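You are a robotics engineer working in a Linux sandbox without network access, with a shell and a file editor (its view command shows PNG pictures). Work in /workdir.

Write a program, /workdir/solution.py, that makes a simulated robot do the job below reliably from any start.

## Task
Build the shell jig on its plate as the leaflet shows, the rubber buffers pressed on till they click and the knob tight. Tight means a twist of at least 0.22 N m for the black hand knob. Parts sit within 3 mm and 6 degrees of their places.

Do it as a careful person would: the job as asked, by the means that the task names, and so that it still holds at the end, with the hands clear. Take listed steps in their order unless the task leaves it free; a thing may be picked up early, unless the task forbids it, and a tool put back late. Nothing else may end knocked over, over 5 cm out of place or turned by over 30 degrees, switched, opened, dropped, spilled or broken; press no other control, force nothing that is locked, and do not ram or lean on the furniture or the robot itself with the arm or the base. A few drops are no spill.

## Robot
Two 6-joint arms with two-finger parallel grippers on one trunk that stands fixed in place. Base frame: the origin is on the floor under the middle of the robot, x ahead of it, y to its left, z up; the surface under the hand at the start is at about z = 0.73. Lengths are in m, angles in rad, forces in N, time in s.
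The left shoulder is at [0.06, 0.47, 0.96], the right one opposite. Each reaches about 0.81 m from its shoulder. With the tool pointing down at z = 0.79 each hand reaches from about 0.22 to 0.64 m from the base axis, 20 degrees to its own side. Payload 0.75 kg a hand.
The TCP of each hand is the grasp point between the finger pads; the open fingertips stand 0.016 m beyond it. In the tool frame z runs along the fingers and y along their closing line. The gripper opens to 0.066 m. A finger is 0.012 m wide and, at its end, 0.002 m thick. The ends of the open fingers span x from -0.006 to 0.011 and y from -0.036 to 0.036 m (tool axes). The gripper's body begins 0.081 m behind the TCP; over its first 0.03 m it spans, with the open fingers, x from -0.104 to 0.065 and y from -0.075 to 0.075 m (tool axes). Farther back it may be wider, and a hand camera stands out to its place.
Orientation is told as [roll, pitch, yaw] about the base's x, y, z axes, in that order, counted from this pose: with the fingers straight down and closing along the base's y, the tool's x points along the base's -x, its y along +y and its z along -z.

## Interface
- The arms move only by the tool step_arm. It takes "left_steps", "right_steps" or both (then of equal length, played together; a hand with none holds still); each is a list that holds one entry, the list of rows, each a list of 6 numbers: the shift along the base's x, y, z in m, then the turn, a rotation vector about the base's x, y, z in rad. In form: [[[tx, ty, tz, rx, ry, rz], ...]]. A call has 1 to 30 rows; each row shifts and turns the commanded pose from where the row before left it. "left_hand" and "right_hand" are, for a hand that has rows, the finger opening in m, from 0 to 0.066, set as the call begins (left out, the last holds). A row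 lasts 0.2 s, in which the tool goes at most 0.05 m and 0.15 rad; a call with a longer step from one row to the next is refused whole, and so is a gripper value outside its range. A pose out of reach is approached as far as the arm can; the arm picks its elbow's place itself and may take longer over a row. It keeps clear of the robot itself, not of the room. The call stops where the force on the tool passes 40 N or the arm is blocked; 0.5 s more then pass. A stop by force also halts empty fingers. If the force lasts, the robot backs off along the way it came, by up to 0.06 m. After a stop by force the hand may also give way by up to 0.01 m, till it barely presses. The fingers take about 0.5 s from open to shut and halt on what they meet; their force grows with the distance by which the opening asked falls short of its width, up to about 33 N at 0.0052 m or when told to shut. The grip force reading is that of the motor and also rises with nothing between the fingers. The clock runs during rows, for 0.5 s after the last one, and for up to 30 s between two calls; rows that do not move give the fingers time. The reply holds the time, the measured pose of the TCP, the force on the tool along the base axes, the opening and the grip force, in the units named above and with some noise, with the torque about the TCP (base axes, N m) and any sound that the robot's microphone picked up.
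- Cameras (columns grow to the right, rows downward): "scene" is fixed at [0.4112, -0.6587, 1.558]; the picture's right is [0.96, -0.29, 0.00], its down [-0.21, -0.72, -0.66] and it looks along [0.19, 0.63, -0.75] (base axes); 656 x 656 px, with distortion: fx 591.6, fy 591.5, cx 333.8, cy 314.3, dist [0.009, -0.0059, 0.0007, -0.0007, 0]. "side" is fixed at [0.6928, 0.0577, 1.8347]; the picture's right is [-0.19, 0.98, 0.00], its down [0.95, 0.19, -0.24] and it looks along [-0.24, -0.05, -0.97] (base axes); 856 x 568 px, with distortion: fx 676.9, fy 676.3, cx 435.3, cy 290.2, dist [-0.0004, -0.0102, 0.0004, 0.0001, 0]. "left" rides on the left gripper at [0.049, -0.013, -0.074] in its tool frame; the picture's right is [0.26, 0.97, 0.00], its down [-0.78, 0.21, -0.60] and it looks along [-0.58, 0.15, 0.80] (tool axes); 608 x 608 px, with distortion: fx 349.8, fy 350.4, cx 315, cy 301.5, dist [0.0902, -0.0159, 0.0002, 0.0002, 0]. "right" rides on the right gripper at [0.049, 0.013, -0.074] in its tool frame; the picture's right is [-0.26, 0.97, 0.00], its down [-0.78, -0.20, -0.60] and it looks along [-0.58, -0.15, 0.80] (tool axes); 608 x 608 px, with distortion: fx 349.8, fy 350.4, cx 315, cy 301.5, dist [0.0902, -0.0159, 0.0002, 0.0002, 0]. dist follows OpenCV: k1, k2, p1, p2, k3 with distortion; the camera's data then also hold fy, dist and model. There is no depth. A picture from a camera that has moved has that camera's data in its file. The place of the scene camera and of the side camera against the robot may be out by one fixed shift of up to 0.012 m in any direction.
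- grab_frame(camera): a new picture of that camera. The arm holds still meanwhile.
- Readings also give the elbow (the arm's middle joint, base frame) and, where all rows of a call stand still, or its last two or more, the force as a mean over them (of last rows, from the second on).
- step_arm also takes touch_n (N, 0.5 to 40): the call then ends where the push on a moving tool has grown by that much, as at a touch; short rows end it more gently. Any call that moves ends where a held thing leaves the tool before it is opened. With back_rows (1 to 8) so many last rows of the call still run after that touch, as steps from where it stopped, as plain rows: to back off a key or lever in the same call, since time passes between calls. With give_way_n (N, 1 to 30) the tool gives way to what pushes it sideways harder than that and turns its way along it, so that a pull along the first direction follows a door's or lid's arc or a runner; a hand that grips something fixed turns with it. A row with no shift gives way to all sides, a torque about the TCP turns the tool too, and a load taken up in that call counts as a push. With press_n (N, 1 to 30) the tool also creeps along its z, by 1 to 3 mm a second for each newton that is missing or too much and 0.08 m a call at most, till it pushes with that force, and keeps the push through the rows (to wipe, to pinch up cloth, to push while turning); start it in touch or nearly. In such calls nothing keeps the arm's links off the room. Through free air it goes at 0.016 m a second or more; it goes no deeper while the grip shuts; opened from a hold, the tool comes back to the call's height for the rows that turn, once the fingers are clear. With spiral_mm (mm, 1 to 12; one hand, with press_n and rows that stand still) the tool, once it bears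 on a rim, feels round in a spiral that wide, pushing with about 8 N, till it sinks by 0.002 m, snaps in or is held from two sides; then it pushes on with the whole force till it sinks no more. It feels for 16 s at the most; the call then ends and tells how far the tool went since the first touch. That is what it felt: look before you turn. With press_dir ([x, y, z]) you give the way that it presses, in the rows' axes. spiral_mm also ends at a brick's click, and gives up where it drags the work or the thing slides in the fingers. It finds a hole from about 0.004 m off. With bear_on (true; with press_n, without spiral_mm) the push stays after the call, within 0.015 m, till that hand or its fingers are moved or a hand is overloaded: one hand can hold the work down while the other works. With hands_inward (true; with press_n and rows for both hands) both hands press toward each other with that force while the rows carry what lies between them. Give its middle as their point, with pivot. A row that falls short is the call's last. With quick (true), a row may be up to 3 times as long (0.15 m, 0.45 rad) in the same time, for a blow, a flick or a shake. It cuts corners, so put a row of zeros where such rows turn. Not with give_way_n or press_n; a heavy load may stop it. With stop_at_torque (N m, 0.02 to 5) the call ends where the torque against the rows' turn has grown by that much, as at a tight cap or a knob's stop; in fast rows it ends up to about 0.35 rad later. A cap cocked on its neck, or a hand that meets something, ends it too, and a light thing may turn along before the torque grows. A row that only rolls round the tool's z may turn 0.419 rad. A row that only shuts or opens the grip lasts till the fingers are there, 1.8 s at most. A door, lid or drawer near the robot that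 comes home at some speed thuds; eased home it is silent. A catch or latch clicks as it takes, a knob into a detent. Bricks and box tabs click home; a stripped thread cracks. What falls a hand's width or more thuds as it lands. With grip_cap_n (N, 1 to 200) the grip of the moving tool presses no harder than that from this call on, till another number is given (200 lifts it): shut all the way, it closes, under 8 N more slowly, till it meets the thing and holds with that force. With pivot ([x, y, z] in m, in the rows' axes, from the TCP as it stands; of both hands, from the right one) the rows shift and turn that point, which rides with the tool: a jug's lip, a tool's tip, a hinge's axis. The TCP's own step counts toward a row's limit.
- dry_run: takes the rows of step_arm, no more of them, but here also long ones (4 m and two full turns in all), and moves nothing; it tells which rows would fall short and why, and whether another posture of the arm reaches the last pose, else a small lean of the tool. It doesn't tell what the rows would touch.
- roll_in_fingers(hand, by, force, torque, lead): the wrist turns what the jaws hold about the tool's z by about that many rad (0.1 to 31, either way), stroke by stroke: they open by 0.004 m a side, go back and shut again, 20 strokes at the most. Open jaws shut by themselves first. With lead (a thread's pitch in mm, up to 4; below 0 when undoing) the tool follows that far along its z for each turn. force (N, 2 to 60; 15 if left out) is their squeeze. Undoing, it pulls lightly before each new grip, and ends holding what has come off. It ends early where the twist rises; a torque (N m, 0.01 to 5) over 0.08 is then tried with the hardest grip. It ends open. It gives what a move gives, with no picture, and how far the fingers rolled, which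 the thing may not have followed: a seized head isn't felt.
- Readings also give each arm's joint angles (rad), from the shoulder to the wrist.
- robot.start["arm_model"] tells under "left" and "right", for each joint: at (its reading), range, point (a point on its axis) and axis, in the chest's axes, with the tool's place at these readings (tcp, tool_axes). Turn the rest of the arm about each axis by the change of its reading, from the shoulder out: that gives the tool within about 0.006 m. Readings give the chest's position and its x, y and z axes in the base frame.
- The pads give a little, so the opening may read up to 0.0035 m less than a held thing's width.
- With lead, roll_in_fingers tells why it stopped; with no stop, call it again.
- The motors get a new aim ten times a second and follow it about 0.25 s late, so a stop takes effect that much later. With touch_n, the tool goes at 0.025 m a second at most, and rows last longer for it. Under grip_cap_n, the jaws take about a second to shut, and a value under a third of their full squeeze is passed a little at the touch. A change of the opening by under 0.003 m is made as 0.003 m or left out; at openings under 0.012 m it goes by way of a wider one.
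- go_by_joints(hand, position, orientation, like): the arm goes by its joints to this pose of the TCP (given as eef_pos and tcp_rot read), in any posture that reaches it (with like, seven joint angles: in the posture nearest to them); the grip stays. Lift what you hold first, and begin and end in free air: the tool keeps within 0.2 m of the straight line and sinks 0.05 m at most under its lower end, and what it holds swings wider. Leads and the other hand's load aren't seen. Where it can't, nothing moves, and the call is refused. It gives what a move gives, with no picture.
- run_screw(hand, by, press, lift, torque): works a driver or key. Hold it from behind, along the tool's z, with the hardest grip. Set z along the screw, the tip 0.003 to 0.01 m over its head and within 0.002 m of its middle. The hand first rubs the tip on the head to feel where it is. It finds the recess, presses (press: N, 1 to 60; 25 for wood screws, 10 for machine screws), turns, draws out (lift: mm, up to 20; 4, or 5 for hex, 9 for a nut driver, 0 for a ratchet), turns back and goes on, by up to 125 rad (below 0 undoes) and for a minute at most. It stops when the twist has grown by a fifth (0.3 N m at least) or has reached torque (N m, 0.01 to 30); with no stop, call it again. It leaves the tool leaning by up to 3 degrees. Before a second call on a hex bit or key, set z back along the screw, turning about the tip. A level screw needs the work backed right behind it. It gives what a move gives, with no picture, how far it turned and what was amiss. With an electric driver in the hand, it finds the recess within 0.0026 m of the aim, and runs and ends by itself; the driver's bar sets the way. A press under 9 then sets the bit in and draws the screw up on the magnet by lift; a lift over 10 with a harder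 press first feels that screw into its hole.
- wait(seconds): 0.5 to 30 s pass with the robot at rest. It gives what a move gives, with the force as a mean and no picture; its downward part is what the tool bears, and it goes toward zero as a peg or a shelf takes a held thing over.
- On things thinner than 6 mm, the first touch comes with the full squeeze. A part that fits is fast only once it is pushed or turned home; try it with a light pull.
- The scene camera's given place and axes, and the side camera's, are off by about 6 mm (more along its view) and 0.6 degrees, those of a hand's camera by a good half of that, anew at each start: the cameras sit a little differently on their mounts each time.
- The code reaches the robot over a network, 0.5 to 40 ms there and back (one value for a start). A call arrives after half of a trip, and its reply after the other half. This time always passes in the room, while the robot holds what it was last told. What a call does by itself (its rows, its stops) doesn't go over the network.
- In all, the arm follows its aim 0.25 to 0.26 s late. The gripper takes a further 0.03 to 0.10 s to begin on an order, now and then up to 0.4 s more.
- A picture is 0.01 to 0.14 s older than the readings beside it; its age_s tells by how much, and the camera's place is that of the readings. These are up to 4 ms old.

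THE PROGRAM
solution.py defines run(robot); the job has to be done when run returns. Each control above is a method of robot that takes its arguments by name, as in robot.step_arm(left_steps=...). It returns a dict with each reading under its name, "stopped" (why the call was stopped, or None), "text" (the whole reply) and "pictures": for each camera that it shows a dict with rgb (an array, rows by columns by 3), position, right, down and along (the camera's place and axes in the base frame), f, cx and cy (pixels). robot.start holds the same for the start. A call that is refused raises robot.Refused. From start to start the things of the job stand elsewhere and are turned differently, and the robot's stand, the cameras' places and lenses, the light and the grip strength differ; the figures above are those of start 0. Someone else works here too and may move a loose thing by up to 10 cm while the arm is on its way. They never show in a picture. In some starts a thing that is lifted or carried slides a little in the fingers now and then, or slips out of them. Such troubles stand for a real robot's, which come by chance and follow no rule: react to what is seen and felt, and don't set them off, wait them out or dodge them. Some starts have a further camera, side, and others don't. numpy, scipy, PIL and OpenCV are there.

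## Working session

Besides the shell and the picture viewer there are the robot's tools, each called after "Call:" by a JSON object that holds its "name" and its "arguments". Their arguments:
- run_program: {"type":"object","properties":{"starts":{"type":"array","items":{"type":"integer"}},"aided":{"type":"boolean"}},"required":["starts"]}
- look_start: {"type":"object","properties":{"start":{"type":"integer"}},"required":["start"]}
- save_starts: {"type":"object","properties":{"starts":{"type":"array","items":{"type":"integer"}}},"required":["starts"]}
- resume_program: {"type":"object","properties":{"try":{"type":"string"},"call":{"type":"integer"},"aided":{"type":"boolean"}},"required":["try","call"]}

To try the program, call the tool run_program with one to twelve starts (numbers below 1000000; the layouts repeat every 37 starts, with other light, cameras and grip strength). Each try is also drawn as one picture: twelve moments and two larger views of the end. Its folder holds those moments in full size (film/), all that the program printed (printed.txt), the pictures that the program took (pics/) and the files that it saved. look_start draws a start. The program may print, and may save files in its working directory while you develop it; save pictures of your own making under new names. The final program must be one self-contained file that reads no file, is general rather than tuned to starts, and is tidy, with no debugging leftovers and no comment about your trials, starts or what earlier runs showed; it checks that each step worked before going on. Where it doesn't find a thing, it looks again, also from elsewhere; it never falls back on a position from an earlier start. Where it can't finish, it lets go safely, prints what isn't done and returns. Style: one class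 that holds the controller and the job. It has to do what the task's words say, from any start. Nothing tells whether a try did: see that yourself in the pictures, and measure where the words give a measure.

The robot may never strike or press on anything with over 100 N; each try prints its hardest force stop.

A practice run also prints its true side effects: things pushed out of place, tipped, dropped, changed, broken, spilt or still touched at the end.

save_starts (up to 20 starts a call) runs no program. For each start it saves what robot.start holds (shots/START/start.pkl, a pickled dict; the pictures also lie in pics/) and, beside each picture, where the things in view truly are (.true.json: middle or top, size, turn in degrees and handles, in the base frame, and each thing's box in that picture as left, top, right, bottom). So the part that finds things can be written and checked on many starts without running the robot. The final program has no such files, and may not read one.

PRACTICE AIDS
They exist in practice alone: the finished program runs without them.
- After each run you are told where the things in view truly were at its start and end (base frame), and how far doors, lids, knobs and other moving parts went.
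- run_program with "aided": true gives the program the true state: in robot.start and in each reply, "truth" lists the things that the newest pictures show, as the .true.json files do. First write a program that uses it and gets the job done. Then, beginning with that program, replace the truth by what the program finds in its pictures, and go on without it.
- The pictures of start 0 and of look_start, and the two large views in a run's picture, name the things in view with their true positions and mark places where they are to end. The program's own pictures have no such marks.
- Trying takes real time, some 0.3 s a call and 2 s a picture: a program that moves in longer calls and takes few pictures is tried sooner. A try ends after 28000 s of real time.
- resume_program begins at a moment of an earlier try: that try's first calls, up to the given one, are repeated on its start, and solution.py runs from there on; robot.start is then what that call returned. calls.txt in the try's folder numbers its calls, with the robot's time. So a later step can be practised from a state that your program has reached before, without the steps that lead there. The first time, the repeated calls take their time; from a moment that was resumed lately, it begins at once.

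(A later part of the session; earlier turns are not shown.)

Call:
{"name": "run_program", "arguments": {"starts": [370,371,375,380,383,385,387,390]}}

```text
start 370: the program ran to its end; ended at 1757 s after 721 calls; force stops 0; side effects: none; picture: runs/036_start370/film.png
truly, at the start (base frame, m): long rib middle [0.51, 0.418, 0.812], turned 0.0 degrees; long rib middle [0.51, 0.375, 0.812], turned 0.0 degrees; low cross rib middle [0.51, 0.332, 0.8], turned 0.0 degrees; tall cross rib middle [0.51, 0.289, 0.809], turned 0.0 degrees; low cross rib middle [0.51, 0.246, 0.8], turned 0.0 degrees; stop post middle [0.359, -0.191, 0.762], turned -9.0 degrees; heel pin middle [0.369, -0.122, 0.761], turned -128.0 degrees; brass sleeve middle [0.445, -0.306, 0.751], turned 33.0 degrees; clamp strap middle [0.369, -0.005, 0.748], turned 98.0 degrees; rubber buffer middle [0.521, -0.393, 0.74], turned 179.0 degrees; rubber buffer middle [0.356, -0.341, 0.75], turned -5.0 degrees; rubber buffer middle [0.401, -0.386, 0.74], turned 180.0 degrees; rubber buffer middle [0.554, -0.294, 0.75], turned 164.0 degrees; rubber buffer middle [0.4, -0.274, 0.75], turned 18.0 degrees; rubber buffer middle [0.596, -0.304, 0.752], turned -67.0 degrees; black hand knob middle [0.571, -0.218, 0.754], turned 136.0 degrees
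truly, at the end (base frame, m): long rib middle [0.495, 0.03, 0.817], turned -90.0 degrees; long rib middle [0.543, 0.03, 0.817], turned -90.0 degrees; low cross rib middle [0.52, 0.092, 0.815], turned 0.0 degrees; tall cross rib middle [0.519, 0.03, 0.824], turned 0.0 degrees; low cross rib middle [0.52, -0.032, 0.815], turned 0.0 degrees; stop post middle [0.52, 0.178, 0.767], turned -39.0 degrees; heel pin middle [0.519, -0.156, 0.766], turned -128.0 degrees; brass sleeve middle [0.519, -0.128, 0.766], turned -180.0 degrees; clamp strap middle [0.519, -0.132, 0.781], turned -90.0 degrees; rubber buffer middle [0.576, -0.032, 0.838], turned -161.0 degrees; rubber buffer middle [0.575, 0.03, 0.861], turned 172.0 degrees; rubber buffer middle [0.576, 0.092, 0.838], turned -94.0 degrees; rubber buffer middle [0.463, 0.03, 0.861], turned -142.0 degrees; rubber buffer middle [0.464, -0.032, 0.838], turned -171.0 degrees; rubber buffer middle [0.464, 0.093, 0.838], turned -61.0 degrees; black hand knob middle [0.519, -0.128, 0.799], turned -170.0 degrees
Trouble: no clear way for the left arm
Trouble: the long rib is not in its place
The jig is built and its knob is tight.

start 371: the program ran to its end; ended at 1614 s after 655 calls; force stops 0; side effects: none; picture: runs/036_start371/film.png
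truly, at the start (base frame, m): long rib middle [0.46, 0.418, 0.812], turned 0.0 degrees; long rib middle [0.46, 0.375, 0.812], turned 0.0 degrees; low cross rib middle [0.46, 0.332, 0.8], turned 0.0 degrees; tall cross rib middle [0.46, 0.289, 0.809], turned 0.0 degrees; low cross rib middle [0.46, 0.246, 0.8], turned 0.0 degrees; stop post middle [0.595, -0.02, 0.762], turned -17.0 degrees; heel pin middle [0.593, -0.168, 0.761], turned 39.0 degrees; brass sleeve middle [0.405, -0.352, 0.751], turned 179.0 degrees; clamp strap middle [0.312, -0.298, 0.748], turned 57.0 degrees; rubber buffer middle [0.465, -0.243, 0.75], turned -171.0 degrees; rubber buffer middle [0.56, -0.362, 0.75], turned 34.0 degrees; rubber buffer middle [0.544, -0.27, 0.75], turned 17.0 degrees; rubber buffer middle [0.375, -0.312, 0.75], turned 160.0 degrees; rubber buffer middle [0.314, -0.145, 0.75], turned -145.0 degrees; rubber buffer middle [0.356, -0.415, 0.738], turned 158.0 degrees; black hand knob middle [0.452, -0.389, 0.743], turned 39.0 degrees
truly, at the end (base frame, m): long rib middle [0.446, 0.03, 0.817], turned -90.0 degrees; long rib middle [0.494, 0.03, 0.817], turned 90.0 degrees; low cross rib middle [0.47, 0.092, 0.815], turned -180.0 degrees; tall cross rib middle [0.47, 0.03, 0.824], turned -180.0 degrees; low cross rib middle [0.47, -0.032, 0.815], turned 0.0 degrees; stop post middle [0.47, 0.178, 0.767], turned 61.0 degrees; heel pin middle [0.47, -0.156, 0.766], turned 58.0 degrees; brass sleeve middle [0.47, -0.128, 0.766], turned 60.0 degrees; clamp strap middle [0.469, -0.132, 0.781], turned -90.0 degrees; rubber buffer middle [0.526, 0.092, 0.838], turned -80.0 degrees; rubber buffer middle [0.526, 0.03, 0.861], turned 83.0 degrees; rubber buffer middle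 [0.414, -0.033, 0.838], turned 37.0 degrees; rubber buffer middle [0.414, 0.092, 0.838], turned -33.0 degrees; rubber buffer middle [0.526, -0.032, 0.838], turned 24.0 degrees; rubber buffer middle [0.414, 0.029, 0.861], turned 37.0 degrees; black hand knob middle [0.47, -0.128, 0.799], turned -80.0 degrees
The jig is built and its knob is tight.

start 375: the program ran to its end; ended at 1598 s after 655 calls; force stops 0; side effects: none; picture: runs/036_start375/film.png
truly, at the start (base frame, m): long rib middle [0.46, 0.418, 0.812], turned 0.0 degrees; long rib middle [0.46, 0.375, 0.812], turned 0.0 degrees; low cross rib middle [0.46, 0.332, 0.8], turned 0.0 degrees; tall cross rib middle [0.46, 0.289, 0.809], turned 0.0 degrees; low cross rib middle [0.46, 0.246, 0.8], turned 0.0 degrees; stop post middle [0.596, -0.112, 0.762], turned 95.0 degrees; heel pin middle [0.497, -0.305, 0.761], turned 165.0 degrees; brass sleeve middle [0.321, -0.137, 0.751], turned -10.0 degrees; clamp strap middle [0.317, -0.292, 0.748], turned 95.0 degrees; rubber buffer middle [0.407, -0.243, 0.75], turned 136.0 degrees; rubber buffer middle [0.582, -0.2, 0.75], turned -130.0 degrees; rubber buffer middle [0.369, -0.373, 0.75], turned 175.0 degrees; rubber buffer middle [0.492, -0.258, 0.75], turned 6.0 degrees; rubber buffer middle [0.332, -0.186, 0.75], turned -103.0 degrees; rubber buffer middle [0.494, -0.371, 0.75], turned 124.0 degrees; black hand knob middle [0.458, -0.215, 0.754], turned 87.0 degrees
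truly, at the end (base frame, m): long rib middle [0.446, 0.03, 0.817], turned -90.0 degrees; long rib middle [0.494, 0.03, 0.817], turned 90.0 degrees; low cross rib middle [0.47, 0.092, 0.815], turned 180.0 degrees; tall cross rib middle [0.469, 0.03, 0.824], turned 180.0 degrees; low cross rib middle [0.469, -0.032, 0.815], turned 0.0 degrees; stop post middle [0.47, 0.178, 0.767], turned 129.0 degrees; heel pin middle [0.469, -0.156, 0.766], turned -158.0 degrees; brass sleeve middle [0.469, -0.129, 0.766], turned -26.0 degrees; clamp strap middle [0.469, -0.132, 0.781], turned -90.0 degrees; rubber buffer middle [0.413, -0.032, 0.838], turned 111.0 degrees; rubber buffer middle [0.525, -0.032, 0.838], turned 154.0 degrees; rubber buffer middle [0.525, 0.03, 0.861], turned -42.0 degrees; rubber buffer middle [0.414, 0.092, 0.838], turned -69.0 degrees; rubber buffer middle [0.413, 0.03, 0.861], turned 57.0 degrees; rubber buffer middle [0.526, 0.091, 0.838], turned 93.0 degrees; black hand knob middle [0.469, -0.128, 0.799], turned 152.0 degrees
The jig is built and its knob is tight.

start 380: the program ran to its end; ended at 1715 s after 700 calls; force stops 0; side effects: none; picture: runs/036_start380/film.png
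truly, at the start (base frame, m): long rib middle [0.41, 0.468, 0.812], turned 0.0 degrees; long rib middle [0.41, 0.425, 0.812], turned 0.0 degrees; low cross rib middle [0.41, 0.382, 0.8], turned 0.0 degrees; tall cross rib middle [0.41, 0.339, 0.809], turned 0.0 degrees; low cross rib middle [0.41, 0.296, 0.8], turned 0.0 degrees; stop post middle [0.369, -0.368, 0.74], turned -160.0 degrees; heel pin middle [0.497, -0.29, 0.761], turned -166.0 degrees; brass sleeve middle [0.295, 0.007, 0.751], turned 88.0 degrees; clamp strap middle [0.258, -0.121, 0.748], turned 61.0 degrees; rubber buffer middle [0.416, -0.338, 0.738], turned 140.0 degrees; rubber buffer middle [0.307, -0.348, 0.74], turned 177.0 degrees; rubber buffer middle [0.37, -0.254, 0.75], turned 115.0 degrees; rubber buffer middle [0.283, -0.269, 0.75], turned -4.0 degrees; rubber buffer middle [0.269, -0.218, 0.75], turned 105.0 degrees; rubber buffer middle [0.327, -0.163, 0.75], turned 49.0 degrees; black hand knob middle [0.319, -0.221, 0.754], turned 87.0 degrees
truly, at the end (base frame, m): long rib middle [0.396, 0.08, 0.817], turned -90.0 degrees; long rib middle [0.444, 0.08, 0.817], turned -90.0 degrees; low cross rib middle [0.421, 0.142, 0.815], turned -180.0 degrees; tall cross rib middle [0.42, 0.08, 0.824], turned 0.0 degrees; low cross rib middle [0.42, 0.018, 0.815], turned 180.0 degrees; stop post middle [0.42, 0.228, 0.767], turned 14.0 degrees; heel pin middle [0.42, -0.106, 0.766], turned -116.0 degrees; brass sleeve middle [0.421, -0.078, 0.766], turned 94.0 degrees; clamp strap middle [0.42, -0.081, 0.781], turned -90.0 degrees; rubber buffer middle [0.364, 0.018, 0.838], turned -108.0 degrees; rubber buffer middle [0.476, 0.017, 0.838], turned 168.0 degrees; rubber buffer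 middle [0.476, 0.08, 0.861], turned -178.0 degrees; rubber buffer middle [0.364, 0.08, 0.861], turned 151.0 degrees; rubber buffer middle [0.365, 0.142, 0.838], turned 159.0 degrees; rubber buffer middle [0.477, 0.142, 0.838], turned 110.0 degrees; black hand knob middle [0.42, -0.078, 0.799], turned 162.0 degrees
The jig is built and its knob is tight.

start 383: the program ran to its end; ended at 1615 s after 680 calls; force stops 0; side effects: none; picture: runs/036_start383/film.png
truly, at the start (base frame, m): long rib middle [0.51, 0.418, 0.812], turned 0.0 degrees; long rib middle [0.51, 0.375, 0.812], turned 0.0 degrees; low cross rib middle [0.51, 0.332, 0.8], turned 0.0 degrees; tall cross rib middle [0.51, 0.289, 0.809], turned 0.0 degrees; low cross rib middle [0.51, 0.246, 0.8], turned 0.0 degrees; stop post middle [0.521, -0.36, 0.762], turned -14.0 degrees; heel pin middle [0.497, -0.248, 0.761], turned 87.0 degrees; brass sleeve middle [0.391, 0.029, 0.751], turned -176.0 degrees; clamp strap middle [0.453, -0.379, 0.747], turned -46.0 degrees; rubber buffer middle [0.57, -0.277, 0.75], turned -149.0 degrees; rubber buffer middle [0.504, -0.202, 0.75], turned -170.0 degrees; rubber buffer middle [0.358, -0.336, 0.75], turned -47.0 degrees; rubber buffer middle [0.523, -0.301, 0.75], turned 164.0 degrees; rubber buffer middle [0.372, -0.177, 0.75], turned 13.0 degrees; rubber buffer middle [0.487, -0.304, 0.75], turned -84.0 degrees; black hand knob middle [0.35, -0.124, 0.754], turned -129.0 degrees
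truly, at the end (base frame, m): long rib middle [0.496, 0.03, 0.817], turned -91.0 degrees; long rib middle [0.544, 0.029, 0.817], turned -91.0 degrees; low cross rib middle [0.52, 0.091, 0.815], turned -2.0 degrees; tall cross rib middle [0.519, 0.029, 0.824], turned -1.0 degrees; low cross rib middle [0.519, -0.033, 0.815], turned -1.0 degrees; stop post middle [0.52, 0.177, 0.767], turned 55.0 degrees; heel pin middle [0.519, -0.156, 0.766], turned 119.0 degrees; brass sleeve middle [0.52, -0.128, 0.766], turned 166.0 degrees; clamp strap middle [0.519, -0.132, 0.781], turned -90.0 degrees; rubber buffer middle [0.576, 0.09, 0.838], turned -44.0 degrees; rubber buffer middle [0.463, -0.032, 0.838], turned 176.0 degrees; rubber buffer middle [0.575, -0.034, 0.838], turned 168.0 degrees; rubber buffer middle [0.463, 0.03, 0.861], turned 91.0 degrees; rubber buffer middle [0.575, 0.028, 0.861], turned 85.0 degrees; rubber buffer middle [0.464, 0.093, 0.838], turned 176.0 degrees; black hand knob middle [0.519, -0.129, 0.799], turned -75.0 degrees
The jig is built and its knob is tight.

start 385: the program ran to its end; ended at 1620 s after 684 calls; force stops 0; side effects: none; picture: runs/036_start385/film.png
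truly, at the start (base frame, m): long rib middle [0.51, 0.418, 0.812], turned 0.0 degrees; long rib middle [0.51, 0.375, 0.812], turned 0.0 degrees; low cross rib middle [0.51, 0.332, 0.8], turned 0.0 degrees; tall cross rib middle [0.51, 0.289, 0.809], turned 0.0 degrees; low cross rib middle [0.51, 0.246, 0.8], turned 0.0 degrees; stop post middle [0.514, -0.355, 0.762], turned 110.0 degrees; heel pin middle [0.551, -0.348, 0.761], turned -146.0 degrees; brass sleeve middle [0.323, -0.358, 0.738], turned -88.0 degrees; clamp strap middle [0.408, -0.273, 0.748], turned -94.0 degrees; rubber buffer middle [0.59, -0.257, 0.75], turned -26.0 degrees; rubber buffer middle [0.613, -0.389, 0.738], turned -115.0 degrees; rubber buffer middle [0.407, -0.203, 0.75], turned 31.0 degrees; rubber buffer middle [0.356, -0.114, 0.75], turned 74.0 degrees; rubber buffer middle [0.472, -0.244, 0.75], turned 6.0 degrees; rubber buffer middle [0.415, -0.395, 0.74], turned -13.0 degrees; black hand knob middle [0.373, -0.034, 0.754], turned 111.0 degrees
truly, at the end (base frame, m): long rib middle [0.496, 0.031, 0.817], turned -90.0 degrees; long rib middle [0.544, 0.031, 0.817], turned -90.0 degrees; low cross rib middle [0.52, 0.093, 0.815], turned 0.0 degrees; tall cross rib middle [0.52, 0.031, 0.824], turned 0.0 degrees; low cross rib middle [0.52, -0.031, 0.815], turned 0.0 degrees; stop post middle [0.52, 0.179, 0.767], turned -161.0 degrees; heel pin middle [0.519, -0.155, 0.766], turned -94.0 degrees; brass sleeve middle [0.52, -0.127, 0.766], turned -67.0 degrees; clamp strap middle [0.519, -0.13, 0.781], turned -90.0 degrees; rubber buffer middle [0.576, -0.031, 0.838], turned -32.0 degrees; rubber buffer middle [0.464, -0.03, 0.838], turned -175.0 degrees; rubber buffer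 middle [0.464, 0.031, 0.861], turned 117.0 degrees; rubber buffer middle [0.576, 0.093, 0.838], turned 149.0 degrees; rubber buffer middle [0.464, 0.094, 0.838], turned -80.0 degrees; rubber buffer middle [0.576, 0.031, 0.861], turned 48.0 degrees; black hand knob middle [0.519, -0.128, 0.799], turned 137.0 degrees
The jig is built and its knob is tight.

start 387: the program ran to its end; ended at 1691 s after 733 calls; force stops 0; side effects: none; picture: runs/036_start387/film.png
truly, at the start (base frame, m): long rib middle [0.46, 0.518, 0.812], turned 0.0 degrees; long rib middle [0.46, 0.475, 0.812], turned 0.0 degrees; low cross rib middle [0.46, 0.432, 0.8], turned 0.0 degrees; tall cross rib middle [0.46, 0.389, 0.809], turned 0.0 degrees; low cross rib middle [0.46, 0.346, 0.8], turned 0.0 degrees; stop post middle [0.312, 0.035, 0.762], turned 133.0 degrees; heel pin middle [0.525, -0.159, 0.761], turned -37.0 degrees; brass sleeve middle [0.323, 0.083, 0.751], turned 131.0 degrees; clamp strap middle [0.401, -0.262, 0.748], turned 53.0 degrees; rubber buffer middle [0.302, -0.24, 0.75], turned -159.0 degrees; rubber buffer middle [0.454, -0.191, 0.75], turned -36.0 degrees; rubber buffer middle [0.298, -0.164, 0.75], turned 167.0 degrees; rubber buffer middle [0.559, -0.294, 0.74], turned 2.0 degrees; rubber buffer middle [0.488, -0.236, 0.75], turned 78.0 degrees; rubber buffer middle [0.297, -0.094, 0.75], turned -9.0 degrees; black hand knob middle [0.311, -0.035, 0.754], turned -132.0 degrees
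truly, at the end (base frame, m): long rib middle [0.446, 0.129, 0.817], turned -90.0 degrees; long rib middle [0.494, 0.129, 0.817], turned -90.0 degrees; low cross rib middle [0.471, 0.192, 0.815], turned 0.0 degrees; tall cross rib middle [0.47, 0.129, 0.824], turned -1.0 degrees; low cross rib middle [0.469, 0.067, 0.815], turned 180.0 degrees; stop post middle [0.47, 0.278, 0.767], turned 132.0 degrees; heel pin middle [0.469, -0.056, 0.766], turned -27.0 degrees; brass sleeve middle [0.469, -0.029, 0.766], turned 114.0 degrees; clamp strap middle [0.469, -0.031, 0.781], turned -90.0 degrees; rubber buffer middle [0.526, 0.129, 0.861], turned -95.0 degrees; rubber buffer middle [0.415, 0.192, 0.838], turned 33.0 degrees; rubber buffer middle [0.527, 0.191, 0.838], turned -2.0 degrees; rubber buffer middle [0.525, 0.067, 0.838], turned 58.0 degrees; rubber buffer middle [0.414, 0.13, 0.861], turned -3.0 degrees; rubber buffer middle [0.413, 0.068, 0.838], turned 42.0 degrees; black hand knob middle [0.469, -0.028, 0.799], turned -163.0 degrees
The jig is built and its knob is tight.

start 390: the program ran to its end; ended at 1630 s after 673 calls; force stops 0; side effects: none; picture: runs/036_start390/film.png
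truly, at the start (base frame, m): long rib middle [0.41, 0.418, 0.812], turned 0.0 degrees; long rib middle [0.41, 0.375, 0.812], turned 0.0 degrees; low cross rib middle [0.41, 0.332, 0.8], turned 0.0 degrees; tall cross rib middle [0.41, 0.289, 0.809], turned 0.0 degrees; low cross rib middle [0.41, 0.246, 0.8], turned 0.0 degrees; stop post middle [0.483, -0.36, 0.762], turned 102.0 degrees; heel pin middle [0.497, -0.24, 0.761], turned 116.0 degrees; brass sleeve middle [0.488, -0.276, 0.751], turned -53.0 degrees; clamp strap middle [0.28, -0.273, 0.748], turned -90.0 degrees; rubber buffer middle [0.548, 0.061, 0.75], turned 127.0 degrees; rubber buffer middle [0.427, -0.276, 0.75], turned 26.0 degrees; rubber buffer middle [0.312, -0.361, 0.75], turned 175.0 degrees; rubber buffer middle [0.494, -0.314, 0.75], turned -77.0 degrees; rubber buffer middle [0.28, -0.21, 0.75], turned 17.0 degrees; rubber buffer middle [0.36, -0.368, 0.75], turned -67.0 degrees; black hand knob middle [0.282, -0.022, 0.754], turned -62.0 degrees
truly, at the end (base frame, m): long rib middle [0.396, 0.031, 0.817], turned -90.0 degrees; long rib middle [0.444, 0.03, 0.817], turned 90.0 degrees; low cross rib middle [0.42, 0.093, 0.815], turned 179.0 degrees; tall cross rib middle [0.42, 0.03, 0.824], turned 179.0 degrees; low cross rib middle [0.42, -0.032, 0.815], turned 180.0 degrees; stop post middle [0.42, 0.179, 0.767], turned 172.0 degrees; heel pin middle [0.42, -0.156, 0.766], turned 177.0 degrees; brass sleeve middle [0.42, -0.127, 0.766], turned -31.0 degrees; clamp strap middle [0.42, -0.131, 0.781], turned -90.0 degrees; rubber buffer middle [0.476, -0.032, 0.838], turned 168.0 degrees; rubber buffer middle [0.476, 0.092, 0.838], turned 149.0 degrees; rubber buffer middle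 [0.364, -0.032, 0.838], turned -52.0 degrees; rubber buffer middle [0.364, 0.093, 0.838], turned -63.0 degrees; rubber buffer middle [0.476, 0.029, 0.861], turned -178.0 degrees; rubber buffer middle [0.364, 0.031, 0.861], turned 123.0 degrees; black hand knob middle [0.42, -0.128, 0.799], turned -103.0 degrees
The jig is built and its knob is tight.
```

View /workdir/runs/036_start370/film.png

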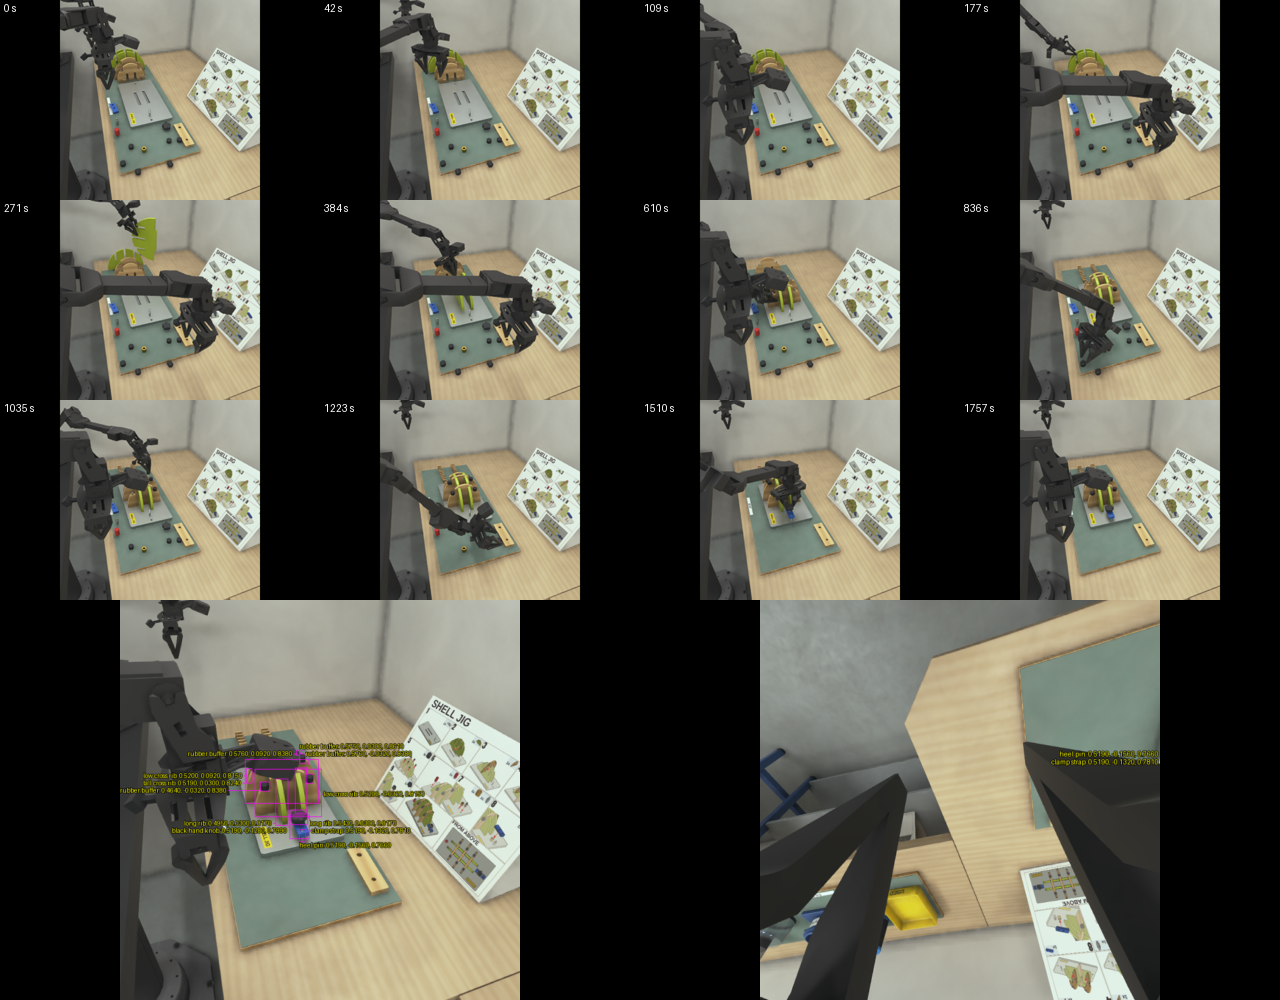

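```bash
cd /workdir && ls runs/036_start370 && for s in 370 371 375 380 383 385 387 390; do echo == $s; cat runs/036_start$s/printed.txt; tail -n 12 runs/036_start$s/calls.txt | cut -c1-220; done | head -150
```

```text
calls.txt
film
film.png
pics
printed.txt
solution.py
== 370
Trouble: no clear way for the left arm
Trouble: the long rib is not in its place
The jig is built and its knob is tight.
710 1739.1 s step_arm
711 1740.0 s step_arm
712 1740.9 s step_arm
713 1741.8 s step_arm
714 1742.8 s step_arm
715 1743.7 s step_arm
716 1744.6 s step_arm
717 1746.5 s step_arm
718 1748.4 s step_arm
719 1748.4 s grab_frame
720 1755.8 s step_arm
721 1756.7 s step_arm
== 371
The jig is built and its knob is tight.
644 1596.8 s step_arm
645 1597.7 s step_arm
646 1598.7 s step_arm
647 1599.6 s step_arm
648 1600.5 s step_arm
649 1601.5 s step_arm
650 1602.5 s step_arm
651 1603.4 s step_arm
652 1605.4 s step_arm
653 1607.3 s step_arm
654 1607.4 s grab_frame
655 1614.3 s step_arm
== 375
The jig is built and its knob is tight.
644 1579.6 s step_arm
645 1581.2 s step_arm
646 1582.7 s step_arm
647 1584.2 s step_arm
648 1585.2 s step_arm
649 1586.1 s step_arm
650 1587.0 s step_arm
651 1588.0 s step_arm
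652 1589.5 s step_arm
653 1591.4 s step_arm
654 1591.4 s grab_frame
655 1598.0 s step_arm
== 380
The jig is built and its knob is tight.
689 1696.1 s step_arm
690 1697.6 s step_arm
691 1699.4 s step_arm
692 1701.0 s step_arm
693 1701.9 s step_arm
694 1702.8 s step_arm
695 1703.8 s step_arm
696 1704.7 s step_arm
697 1706.2 s step_arm
698 1708.2 s step_arm
699 1708.2 s grab_frame
700 1714.8 s step_arm
== 383
The jig is built and its knob is tight.
669 1596.4 s step_arm
670 1597.7 s step_arm
671 1599.4 s step_arm
672 1601.0 s step_arm
673 1601.9 s step_arm
674 1602.8 s step_arm
675 1603.8 s step_arm
676 1605.3 s step_arm
677 1607.2 s step_arm
678 1607.2 s grab_frame
679 1614.6 s step_arm
680 1615.3 s step_arm
== 385
The jig is built and its knob is tight.
673 1601.0 s step_arm
674 1602.8 s step_arm
675 1604.4 s step_arm
676 1605.3 s step_arm
677 1606.3 s step_arm
678 1607.2 s step_arm
679 1608.2 s step_arm
680 1609.5 s step_arm
681 1611.5 s step_arm
682 1611.5 s grab_frame
683 1618.9 s step_arm
684 1619.7 s step_arm
== 387
The jig is built and its knob is tight.
722 1671.9 s step_arm
723 1673.6 s step_arm
724 1675.1 s step_arm
725 1676.0 s step_arm
726 1677.0 s step_arm
727 1677.9 s step_arm
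728 1678.8 s step_arm
729 1680.3 s step_arm
730 1682.2 s step_arm
731 1682.2 s grab_frame
732 1689.7 s step_arm
733 1690.6 s step_arm
== 390
The jig is built and its knob is tight.
662 1612.1 s step_arm
663 1613.6 s step_arm
664 1615.3 s step_arm
665 1616.8 s step_arm
666 1617.7 s step_arm
667 1618.7 s step_arm
668 1619.6 s step_arm
669 1620.5 s step_arm
670 1622.0 s step_arm
671 1623.9 s step_arm
672 1623.9 s grab_frame
673 1630.0 s step_arm
```

Call:
{"name": "run_program", "arguments": {"starts": [395,399,401,404,405,409,418,434]}}

```text
start 395: the program ran to its end; ended at 1679 s after 717 calls; force stops 0; side effects: none; picture: runs/037_start395/film.png
truly, at the start (base frame, m): long rib middle [0.51, 0.418, 0.812], turned 0.0 degrees; long rib middle [0.51, 0.375, 0.812], turned 0.0 degrees; low cross rib middle [0.51, 0.332, 0.8], turned 0.0 degrees; tall cross rib middle [0.51, 0.289, 0.809], turned 0.0 degrees; low cross rib middle [0.51, 0.246, 0.8], turned 0.0 degrees; stop post middle [0.589, -0.236, 0.762], turned 123.0 degrees; heel pin middle [0.532, -0.289, 0.761], turned -27.0 degrees; brass sleeve middle [0.39, 0.044, 0.751], turned 79.0 degrees; clamp strap middle [0.38, -0.273, 0.748], turned -90.0 degrees; rubber buffer middle [0.546, -0.403, 0.738], turned 98.0 degrees; rubber buffer middle [0.348, -0.362, 0.75], turned 32.0 degrees; rubber buffer middle [0.459, -0.255, 0.75], turned 11.0 degrees; rubber buffer middle [0.38, -0.197, 0.75], turned 11.0 degrees; rubber buffer middle [0.386, -0.094, 0.75], turned 104.0 degrees; rubber buffer middle [0.328, -0.073, 0.74], turned 90.0 degrees; black hand knob middle [0.445, -0.31, 0.754], turned -90.0 degrees
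truly, at the end (base frame, m): long rib middle [0.496, 0.03, 0.817], turned -90.0 degrees; long rib middle [0.544, 0.029, 0.817], turned -90.0 degrees; low cross rib middle [0.52, 0.092, 0.815], turned -1.0 degrees; tall cross rib middle [0.52, 0.03, 0.824], turned -1.0 degrees; low cross rib middle [0.52, -0.032, 0.815], turned -1.0 degrees; stop post middle [0.52, 0.178, 0.767], turned -178.0 degrees; heel pin middle [0.519, -0.156, 0.766], turned 4.0 degrees; brass sleeve middle [0.519, -0.128, 0.766], turned 76.0 degrees; clamp strap middle [0.52, -0.132, 0.781], turned -90.0 degrees; rubber buffer middle [0.576, -0.033, 0.838], turned -131.0 degrees; rubber buffer middle [0.576, 0.029, 0.861], turned -139.0 degrees; rubber buffer middle [0.464, 0.093, 0.838], turned 54.0 degrees; rubber buffer middle [0.576, 0.091, 0.838], turned 92.0 degrees; rubber buffer middle [0.464, -0.031, 0.838], turned 68.0 degrees; rubber buffer middle [0.464, 0.031, 0.861], turned -38.0 degrees; black hand knob middle [0.519, -0.128, 0.799], turned -28.0 degrees
The jig is built and its knob is tight.

start 399: the program ran to its end; ended at 1566 s after 703 calls; force stops 0; side effects: none; picture: runs/037_start399/film.png
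truly, at the start (base frame, m): long rib middle [0.46, 0.518, 0.812], turned 0.0 degrees; long rib middle [0.46, 0.475, 0.812], turned 0.0 degrees; low cross rib middle [0.46, 0.432, 0.8], turned 0.0 degrees; tall cross rib middle [0.46, 0.389, 0.809], turned 0.0 degrees; low cross rib middle [0.46, 0.346, 0.8], turned 0.0 degrees; stop post middle [0.302, 0.035, 0.762], turned 102.0 degrees; heel pin middle [0.391, -0.094, 0.761], turned 161.0 degrees; brass sleeve middle [0.313, -0.244, 0.751], turned 34.0 degrees; clamp strap middle [0.394, -0.289, 0.745], turned 71.0 degrees; rubber buffer middle [0.511, -0.286, 0.738], turned 2.0 degrees; rubber buffer middle [0.338, -0.163, 0.75], turned -112.0 degrees; rubber buffer middle [0.52, -0.124, 0.75], turned -138.0 degrees; rubber buffer middle [0.477, -0.145, 0.75], turned 165.0 degrees; rubber buffer middle [0.301, -0.078, 0.75], turned 103.0 degrees; rubber buffer middle [0.409, -0.152, 0.75], turned 101.0 degrees; black hand knob middle [0.43, -0.198, 0.754], turned -94.0 degrees
truly, at the end (base frame, m): long rib middle [0.447, 0.13, 0.817], turned -90.0 degrees; long rib middle [0.495, 0.13, 0.817], turned -90.0 degrees; low cross rib middle [0.471, 0.192, 0.815], turned 0.0 degrees; tall cross rib middle [0.471, 0.13, 0.824], turned 0.0 degrees; low cross rib middle [0.471, 0.068, 0.815], turned 179.0 degrees; stop post middle [0.47, 0.278, 0.767], turned 132.0 degrees; heel pin middle [0.47, -0.056, 0.766], turned 163.0 degrees; brass sleeve middle [0.47, -0.028, 0.766], turned 159.0 degrees; clamp strap middle [0.47, -0.031, 0.781], turned -90.0 degrees; rubber buffer middle [0.527, 0.068, 0.838], turned 43.0 degrees; rubber buffer middle [0.527, 0.192, 0.838], turned -42.0 degrees; rubber buffer middle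 [0.415, 0.13, 0.861], turned -70.0 degrees; rubber buffer middle [0.415, 0.192, 0.838], turned -119.0 degrees; rubber buffer middle [0.527, 0.13, 0.861], turned 169.0 degrees; rubber buffer middle [0.415, 0.069, 0.838], turned 158.0 degrees; black hand knob middle [0.47, -0.028, 0.799], turned -55.0 degrees
The jig is built and its knob is tight.

start 401: the program ran to its end; ended at 1844 s after 809 calls; force stops 0; side effects: none; picture: runs/037_start401/film.png
truly, at the start (base frame, m): long rib middle [0.51, 0.468, 0.812], turned 0.0 degrees; long rib middle [0.51, 0.425, 0.812], turned 0.0 degrees; low cross rib middle [0.51, 0.382, 0.8], turned 0.0 degrees; tall cross rib middle [0.51, 0.339, 0.809], turned 0.0 degrees; low cross rib middle [0.51, 0.296, 0.8], turned 0.0 degrees; stop post middle [0.456, -0.232, 0.762], turned 100.0 degrees; heel pin middle [0.543, -0.337, 0.749], turned -5.0 degrees; brass sleeve middle [0.353, 0.024, 0.751], turned 8.0 degrees; clamp strap middle [0.368, -0.126, 0.748], turned -81.0 degrees; rubber buffer middle [0.57, -0.212, 0.75], turned 56.0 degrees; rubber buffer middle [0.431, -0.337, 0.738], turned -179.0 degrees; rubber buffer middle [0.542, -0.165, 0.75], turned 119.0 degrees; rubber buffer middle [0.45, -0.299, 0.75], turned -117.0 degrees; rubber buffer middle [0.586, -0.273, 0.75], turned -38.0 degrees; rubber buffer middle [0.356, -0.352, 0.738], turned -96.0 degrees; black hand knob middle [0.394, -0.243, 0.754], turned -30.0 degrees
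truly, at the end (base frame, m): long rib middle [0.496, 0.079, 0.817], turned -90.0 degrees; long rib middle [0.544, 0.08, 0.817], turned -90.0 degrees; low cross rib middle [0.521, 0.142, 0.815], turned 1.0 degrees; tall cross rib middle [0.52, 0.08, 0.824], turned 1.0 degrees; low cross rib middle [0.52, 0.018, 0.815], turned 0.0 degrees; stop post middle [0.52, 0.228, 0.767], turned -128.0 degrees; heel pin middle [0.52, -0.106, 0.766], turned -33.0 degrees; brass sleeve middle [0.52, -0.078, 0.766], turned -12.0 degrees; clamp strap middle [0.52, -0.081, 0.781], turned -90.0 degrees; rubber buffer middle [0.577, 0.142, 0.838], turned 148.0 degrees; rubber buffer middle [0.464, 0.017, 0.838], turned 107.0 degrees; rubber buffer middle [0.465, 0.141, 0.838], turned -122.0 degrees; rubber buffer middle [0.464, 0.079, 0.861], turned 137.0 degrees; rubber buffer middle [0.576, 0.081, 0.861], turned 12.0 degrees; rubber buffer middle [0.576, 0.018, 0.838], turned -116.0 degrees; black hand knob middle [0.52, -0.078, 0.799], turned -66.0 degrees
Trouble: the buffer is no longer where it was
The jig is built and its knob is tight.

start 404: the program ran to its end; ended at 1687 s after 685 calls; force stops 0; side effects: none; picture: runs/037_start404/film.png
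truly, at the start (base frame, m): long rib middle [0.41, 0.518, 0.812], turned 0.0 degrees; long rib middle [0.41, 0.475, 0.812], turned 0.0 degrees; low cross rib middle [0.41, 0.432, 0.8], turned 0.0 degrees; tall cross rib middle [0.41, 0.389, 0.809], turned 0.0 degrees; low cross rib middle [0.41, 0.346, 0.8], turned 0.0 degrees; stop post middle [0.337, -0.212, 0.762], turned 103.0 degrees; heel pin middle [0.569, 0.082, 0.749], turned -126.0 degrees; brass sleeve middle [0.289, 0.025, 0.751], turned -148.0 degrees; clamp strap middle [0.28, -0.134, 0.748], turned 91.0 degrees; rubber buffer middle [0.261, -0.019, 0.75], turned 138.0 degrees; rubber buffer middle [0.483, -0.294, 0.74], turned 16.0 degrees; rubber buffer middle [0.478, -0.11, 0.75], turned -10.0 degrees; rubber buffer middle [0.447, -0.223, 0.75], turned -72.0 degrees; rubber buffer middle [0.381, -0.143, 0.75], turned -179.0 degrees; rubber buffer middle [0.415, -0.321, 0.74], turned -149.0 degrees; black hand knob middle [0.286, -0.255, 0.754], turned 118.0 degrees
truly, at the end (base frame, m): long rib middle [0.396, 0.129, 0.817], turned -90.0 degrees; long rib middle [0.444, 0.129, 0.817], turned -90.0 degrees; low cross rib middle [0.421, 0.191, 0.815], turned -1.0 degrees; tall cross rib middle [0.421, 0.129, 0.824], turned 0.0 degrees; low cross rib middle [0.42, 0.067, 0.815], turned 179.0 degrees; stop post middle [0.42, 0.277, 0.767], turned 123.0 degrees; heel pin middle [0.42, -0.056, 0.766], turned 32.0 degrees; brass sleeve middle [0.419, -0.028, 0.766], turned -168.0 degrees; clamp strap middle [0.42, -0.032, 0.781], turned -90.0 degrees; rubber buffer middle [0.365, 0.129, 0.861], turned -108.0 degrees; rubber buffer middle [0.364, 0.068, 0.838], turned -177.0 degrees; rubber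 buffer middle [0.476, 0.067, 0.838], turned 60.0 degrees; rubber buffer middle [0.365, 0.192, 0.838], turned -60.0 degrees; rubber buffer middle [0.477, 0.129, 0.861], turned -155.0 degrees; rubber buffer middle [0.477, 0.191, 0.838], turned 143.0 degrees; black hand knob middle [0.42, -0.028, 0.799], turned -138.0 degrees
Trouble: the buffer is no longer where it was
The jig is built and its knob is tight.

start 405: the program ran to its end; ended at 1931 s after 795 calls; force stops 0; side effects: none; picture: runs/037_start405/film.png
truly, at the start (base frame, m): long rib middle [0.51, 0.418, 0.812], turned 0.0 degrees; long rib middle [0.51, 0.375, 0.812], turned 0.0 degrees; low cross rib middle [0.51, 0.332, 0.8], turned 0.0 degrees; tall cross rib middle [0.51, 0.289, 0.809], turned 0.0 degrees; low cross rib middle [0.51, 0.246, 0.8], turned 0.0 degrees; stop post middle [0.581, -0.331, 0.762], turned 153.0 degrees; heel pin middle [0.495, -0.257, 0.761], turned 71.0 degrees; brass sleeve middle [0.556, -0.205, 0.751], turned -135.0 degrees; clamp strap middle [0.435, -0.313, 0.748], turned 34.0 degrees; rubber buffer middle [0.617, -0.199, 0.75], turned -17.0 degrees; rubber buffer middle [0.359, -0.252, 0.75], turned -109.0 degrees; rubber buffer middle [0.346, -0.145, 0.75], turned -115.0 degrees; rubber buffer middle [0.366, -0.347, 0.75], turned -175.0 degrees; rubber buffer middle [0.446, -0.386, 0.742], turned 16.0 degrees; rubber buffer middle [0.636, -0.401, 0.738], turned 142.0 degrees; black hand knob middle [0.506, -0.344, 0.754], turned -5.0 degrees
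truly, at the end (base frame, m): long rib middle [0.497, 0.03, 0.817], turned -90.0 degrees; long rib middle [0.545, 0.031, 0.817], turned -90.0 degrees; low cross rib middle [0.521, 0.092, 0.815], turned 1.0 degrees; tall cross rib middle [0.521, 0.03, 0.824], turned 1.0 degrees; low cross rib middle [0.52, -0.031, 0.815], turned 1.0 degrees; stop post middle [0.521, 0.178, 0.767], turned -150.0 degrees; heel pin middle [0.521, -0.156, 0.766], turned 99.0 degrees; brass sleeve middle [0.521, -0.127, 0.766], turned -119.0 degrees; clamp strap middle [0.52, -0.131, 0.781], turned -90.0 degrees; rubber buffer middle [0.577, 0.032, 0.861], turned -59.0 degrees; rubber buffer middle [0.465, 0.029, 0.861], turned 35.0 degrees; rubber buffer middle [0.576, -0.031, 0.838], turned -47.0 degrees; rubber buffer middle [0.464, -0.032, 0.838], turned 5.0 degrees; rubber buffer middle [0.465, 0.092, 0.838], turned 120.0 degrees; rubber buffer middle [0.577, 0.093, 0.838], turned -70.0 degrees; black hand knob middle [0.521, -0.128, 0.799], turned 55.0 degrees
Trouble: the buffer is no longer where it was
Trouble: the right hand does not come to its place
Trouble: the right hand does not come to its place
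Trouble: the buffer did not stay where it was put
The jig is built and its knob is tight.

start 409: the program ran to its end; ended at 1772 s after 795 calls; force stops 0; side effects: none; picture: runs/037_start409/film.png
truly, at the start (base frame, m): long rib middle [0.51, 0.468, 0.812], turned 0.0 degrees; long rib middle [0.51, 0.425, 0.812], turned 0.0 degrees; low cross rib middle [0.51, 0.382, 0.8], turned 0.0 degrees; tall cross rib middle [0.51, 0.339, 0.809], turned 0.0 degrees; low cross rib middle [0.51, 0.296, 0.8], turned 0.0 degrees; stop post middle [0.642, -0.335, 0.75], turned -169.0 degrees; heel pin middle [0.398, -0.13, 0.761], turned 144.0 degrees; brass sleeve middle [0.382, -0.003, 0.751], turned -132.0 degrees; clamp strap middle [0.375, -0.287, 0.748], turned 98.0 degrees; rubber buffer middle [0.452, -0.168, 0.75], turned -112.0 degrees; rubber buffer middle [0.654, 0.081, 0.75], turned -112.0 degrees; rubber buffer middle [0.524, -0.211, 0.75], turned 12.0 degrees; rubber buffer middle [0.347, -0.057, 0.75], turned 13.0 degrees; rubber buffer middle [0.383, -0.096, 0.75], turned -91.0 degrees; rubber buffer middle [0.582, -0.228, 0.75], turned 45.0 degrees; black hand knob middle [0.531, -0.299, 0.754], turned 18.0 degrees
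truly, at the end (base frame, m): long rib middle [0.496, 0.079, 0.817], turned -90.0 degrees; long rib middle [0.544, 0.079, 0.817], turned -90.0 degrees; low cross rib middle [0.519, 0.141, 0.815], turned 180.0 degrees; tall cross rib middle [0.52, 0.079, 0.824], turned 0.0 degrees; low cross rib middle [0.519, 0.017, 0.815], turned 0.0 degrees; stop post middle [0.52, 0.227, 0.767], turned -90.0 degrees; heel pin middle [0.519, -0.107, 0.766], turned 163.0 degrees; brass sleeve middle [0.52, -0.079, 0.766], turned -141.0 degrees; clamp strap middle [0.52, -0.082, 0.781], turned -90.0 degrees; rubber buffer middle [0.463, 0.141, 0.838], turned 23.0 degrees; rubber buffer middle [0.575, 0.018, 0.838], turned 79.0 degrees; rubber buffer middle [0.576, 0.079, 0.861], turned 60.0 degrees; rubber buffer middle [0.463, 0.017, 0.838], turned 57.0 degrees; rubber buffer middle [0.464, 0.079, 0.861], turned -45.0 degrees; rubber buffer middle [0.575, 0.141, 0.838], turned -150.0 degrees; black hand knob middle [0.519, -0.079, 0.799], turned 44.0 degrees
Trouble: the buffer has slid in the fingers
The jig is built and its knob is tight.

start 418: the program ran to its end; ended at 1578 s after 686 calls; force stops 1, the hardest at 40 N; side effects: none; picture: runs/037_start418/film.png
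truly, at the start (base frame, m): long rib middle [0.51, 0.418, 0.812], turned 0.0 degrees; long rib middle [0.51, 0.375, 0.812], turned 0.0 degrees; low cross rib middle [0.51, 0.332, 0.8], turned 0.0 degrees; tall cross rib middle [0.51, 0.289, 0.809], turned 0.0 degrees; low cross rib middle [0.51, 0.246, 0.8], turned 0.0 degrees; stop post middle [0.55, -0.302, 0.762], turned 39.0 degrees; heel pin middle [0.675, -0.318, 0.74], turned -91.0 degrees; brass sleeve middle [0.371, -0.02, 0.751], turned 98.0 degrees; clamp strap middle [0.379, -0.362, 0.748], turned -99.0 degrees; rubber buffer middle [0.496, -0.209, 0.75], turned -23.0 degrees; rubber buffer middle [0.424, -0.391, 0.74], turned 12.0 degrees; rubber buffer middle [0.599, -0.364, 0.75], turned 70.0 degrees; rubber buffer middle [0.383, 0.084, 0.75], turned -122.0 degrees; rubber buffer middle [0.65, -0.114, 0.75], turned -178.0 degrees; rubber buffer middle [0.352, -0.092, 0.75], turned 92.0 degrees; black hand knob middle [0.346, -0.154, 0.754], turned 7.0 degrees
truly, at the end (base frame, m): long rib middle [0.496, 0.03, 0.817], turned -91.0 degrees; long rib middle [0.544, 0.029, 0.817], turned -91.0 degrees; low cross rib middle [0.521, 0.092, 0.815], turned -1.0 degrees; tall cross rib middle [0.52, 0.03, 0.824], turned -1.0 degrees; low cross rib middle [0.519, -0.033, 0.815], turned 0.0 degrees; stop post middle [0.521, 0.177, 0.767], turned 98.0 degrees; heel pin middle [0.518, -0.157, 0.766], turned 161.0 degrees; brass sleeve middle [0.518, -0.128, 0.766], turned 79.0 degrees; clamp strap middle [0.519, -0.132, 0.781], turned -91.0 degrees; rubber buffer middle [0.575, -0.033, 0.838], turned -125.0 degrees; rubber buffer middle [0.465, 0.093, 0.838], turned -178.0 degrees; rubber buffer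 middle [0.463, -0.032, 0.838], turned 75.0 degrees; rubber buffer middle [0.576, 0.029, 0.861], turned -141.0 degrees; rubber buffer middle [0.577, 0.091, 0.838], turned -125.0 degrees; rubber buffer middle [0.464, 0.031, 0.861], turned 140.0 degrees; black hand knob middle [0.519, -0.129, 0.799], turned 40.0 degrees
Trouble: the left arm was stopped: stopped in row 7 (left hand): the force on the tool passed its limit at 40 N (the readings are from after the stop); the commanded pose is now the measured one
The jig is built and its knob is tight.

start 434: the program ran to its end; ended at 1689 s after 753 calls; force stops 0; side effects: none; picture: runs/037_start434/film.png
truly, at the start (base frame, m): long rib middle [0.51, 0.518, 0.812], turned 0.0 degrees; long rib middle [0.51, 0.475, 0.812], turned 0.0 degrees; low cross rib middle [0.51, 0.432, 0.8], turned 0.0 degrees; tall cross rib middle [0.51, 0.389, 0.809], turned 0.0 degrees; low cross rib middle [0.51, 0.346, 0.8], turned 0.0 degrees; stop post middle [0.344, -0.226, 0.762], turned -23.0 degrees; heel pin middle [0.633, -0.282, 0.749], turned -134.0 degrees; brass sleeve middle [0.65, -0.077, 0.751], turned -102.0 degrees; clamp strap middle [0.456, -0.123, 0.748], turned -55.0 degrees; rubber buffer middle [0.588, -0.303, 0.738], turned -67.0 degrees; rubber buffer middle [0.343, -0.059, 0.75], turned -42.0 degrees; rubber buffer middle [0.387, -0.027, 0.75], turned 117.0 degrees; rubber buffer middle [0.584, -0.137, 0.75], turned 12.0 degrees; rubber buffer middle [0.546, -0.134, 0.75], turned -6.0 degrees; rubber buffer middle [0.367, -0.274, 0.75], turned -25.0 degrees; black hand knob middle [0.362, 0.044, 0.754], turned -47.0 degrees
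truly, at the end (base frame, m): long rib middle [0.496, 0.13, 0.817], turned -90.0 degrees; long rib middle [0.544, 0.13, 0.817], turned -90.0 degrees; low cross rib middle [0.521, 0.193, 0.815], turned 0.0 degrees; tall cross rib middle [0.52, 0.131, 0.824], turned 0.0 degrees; low cross rib middle [0.519, 0.068, 0.815], turned 0.0 degrees; stop post middle [0.52, 0.278, 0.767], turned 18.0 degrees; heel pin middle [0.52, -0.056, 0.766], turned -105.0 degrees; brass sleeve middle [0.52, -0.027, 0.766], turned -107.0 degrees; clamp strap middle [0.52, -0.031, 0.781], turned -91.0 degrees; rubber buffer middle [0.463, 0.069, 0.838], turned 116.0 degrees; rubber buffer middle [0.576, 0.131, 0.861], turned 171.0 degrees; rubber buffer middle [0.465, 0.193, 0.838], turned 36.0 degrees; rubber buffer middle [0.464, 0.131, 0.861], turned 51.0 degrees; rubber buffer middle [0.575, 0.068, 0.838], turned 96.0 degrees; black hand knob middle [0.52, -0.028, 0.799], turned -54.0 degrees
The jig is built and its knob is tight.
```

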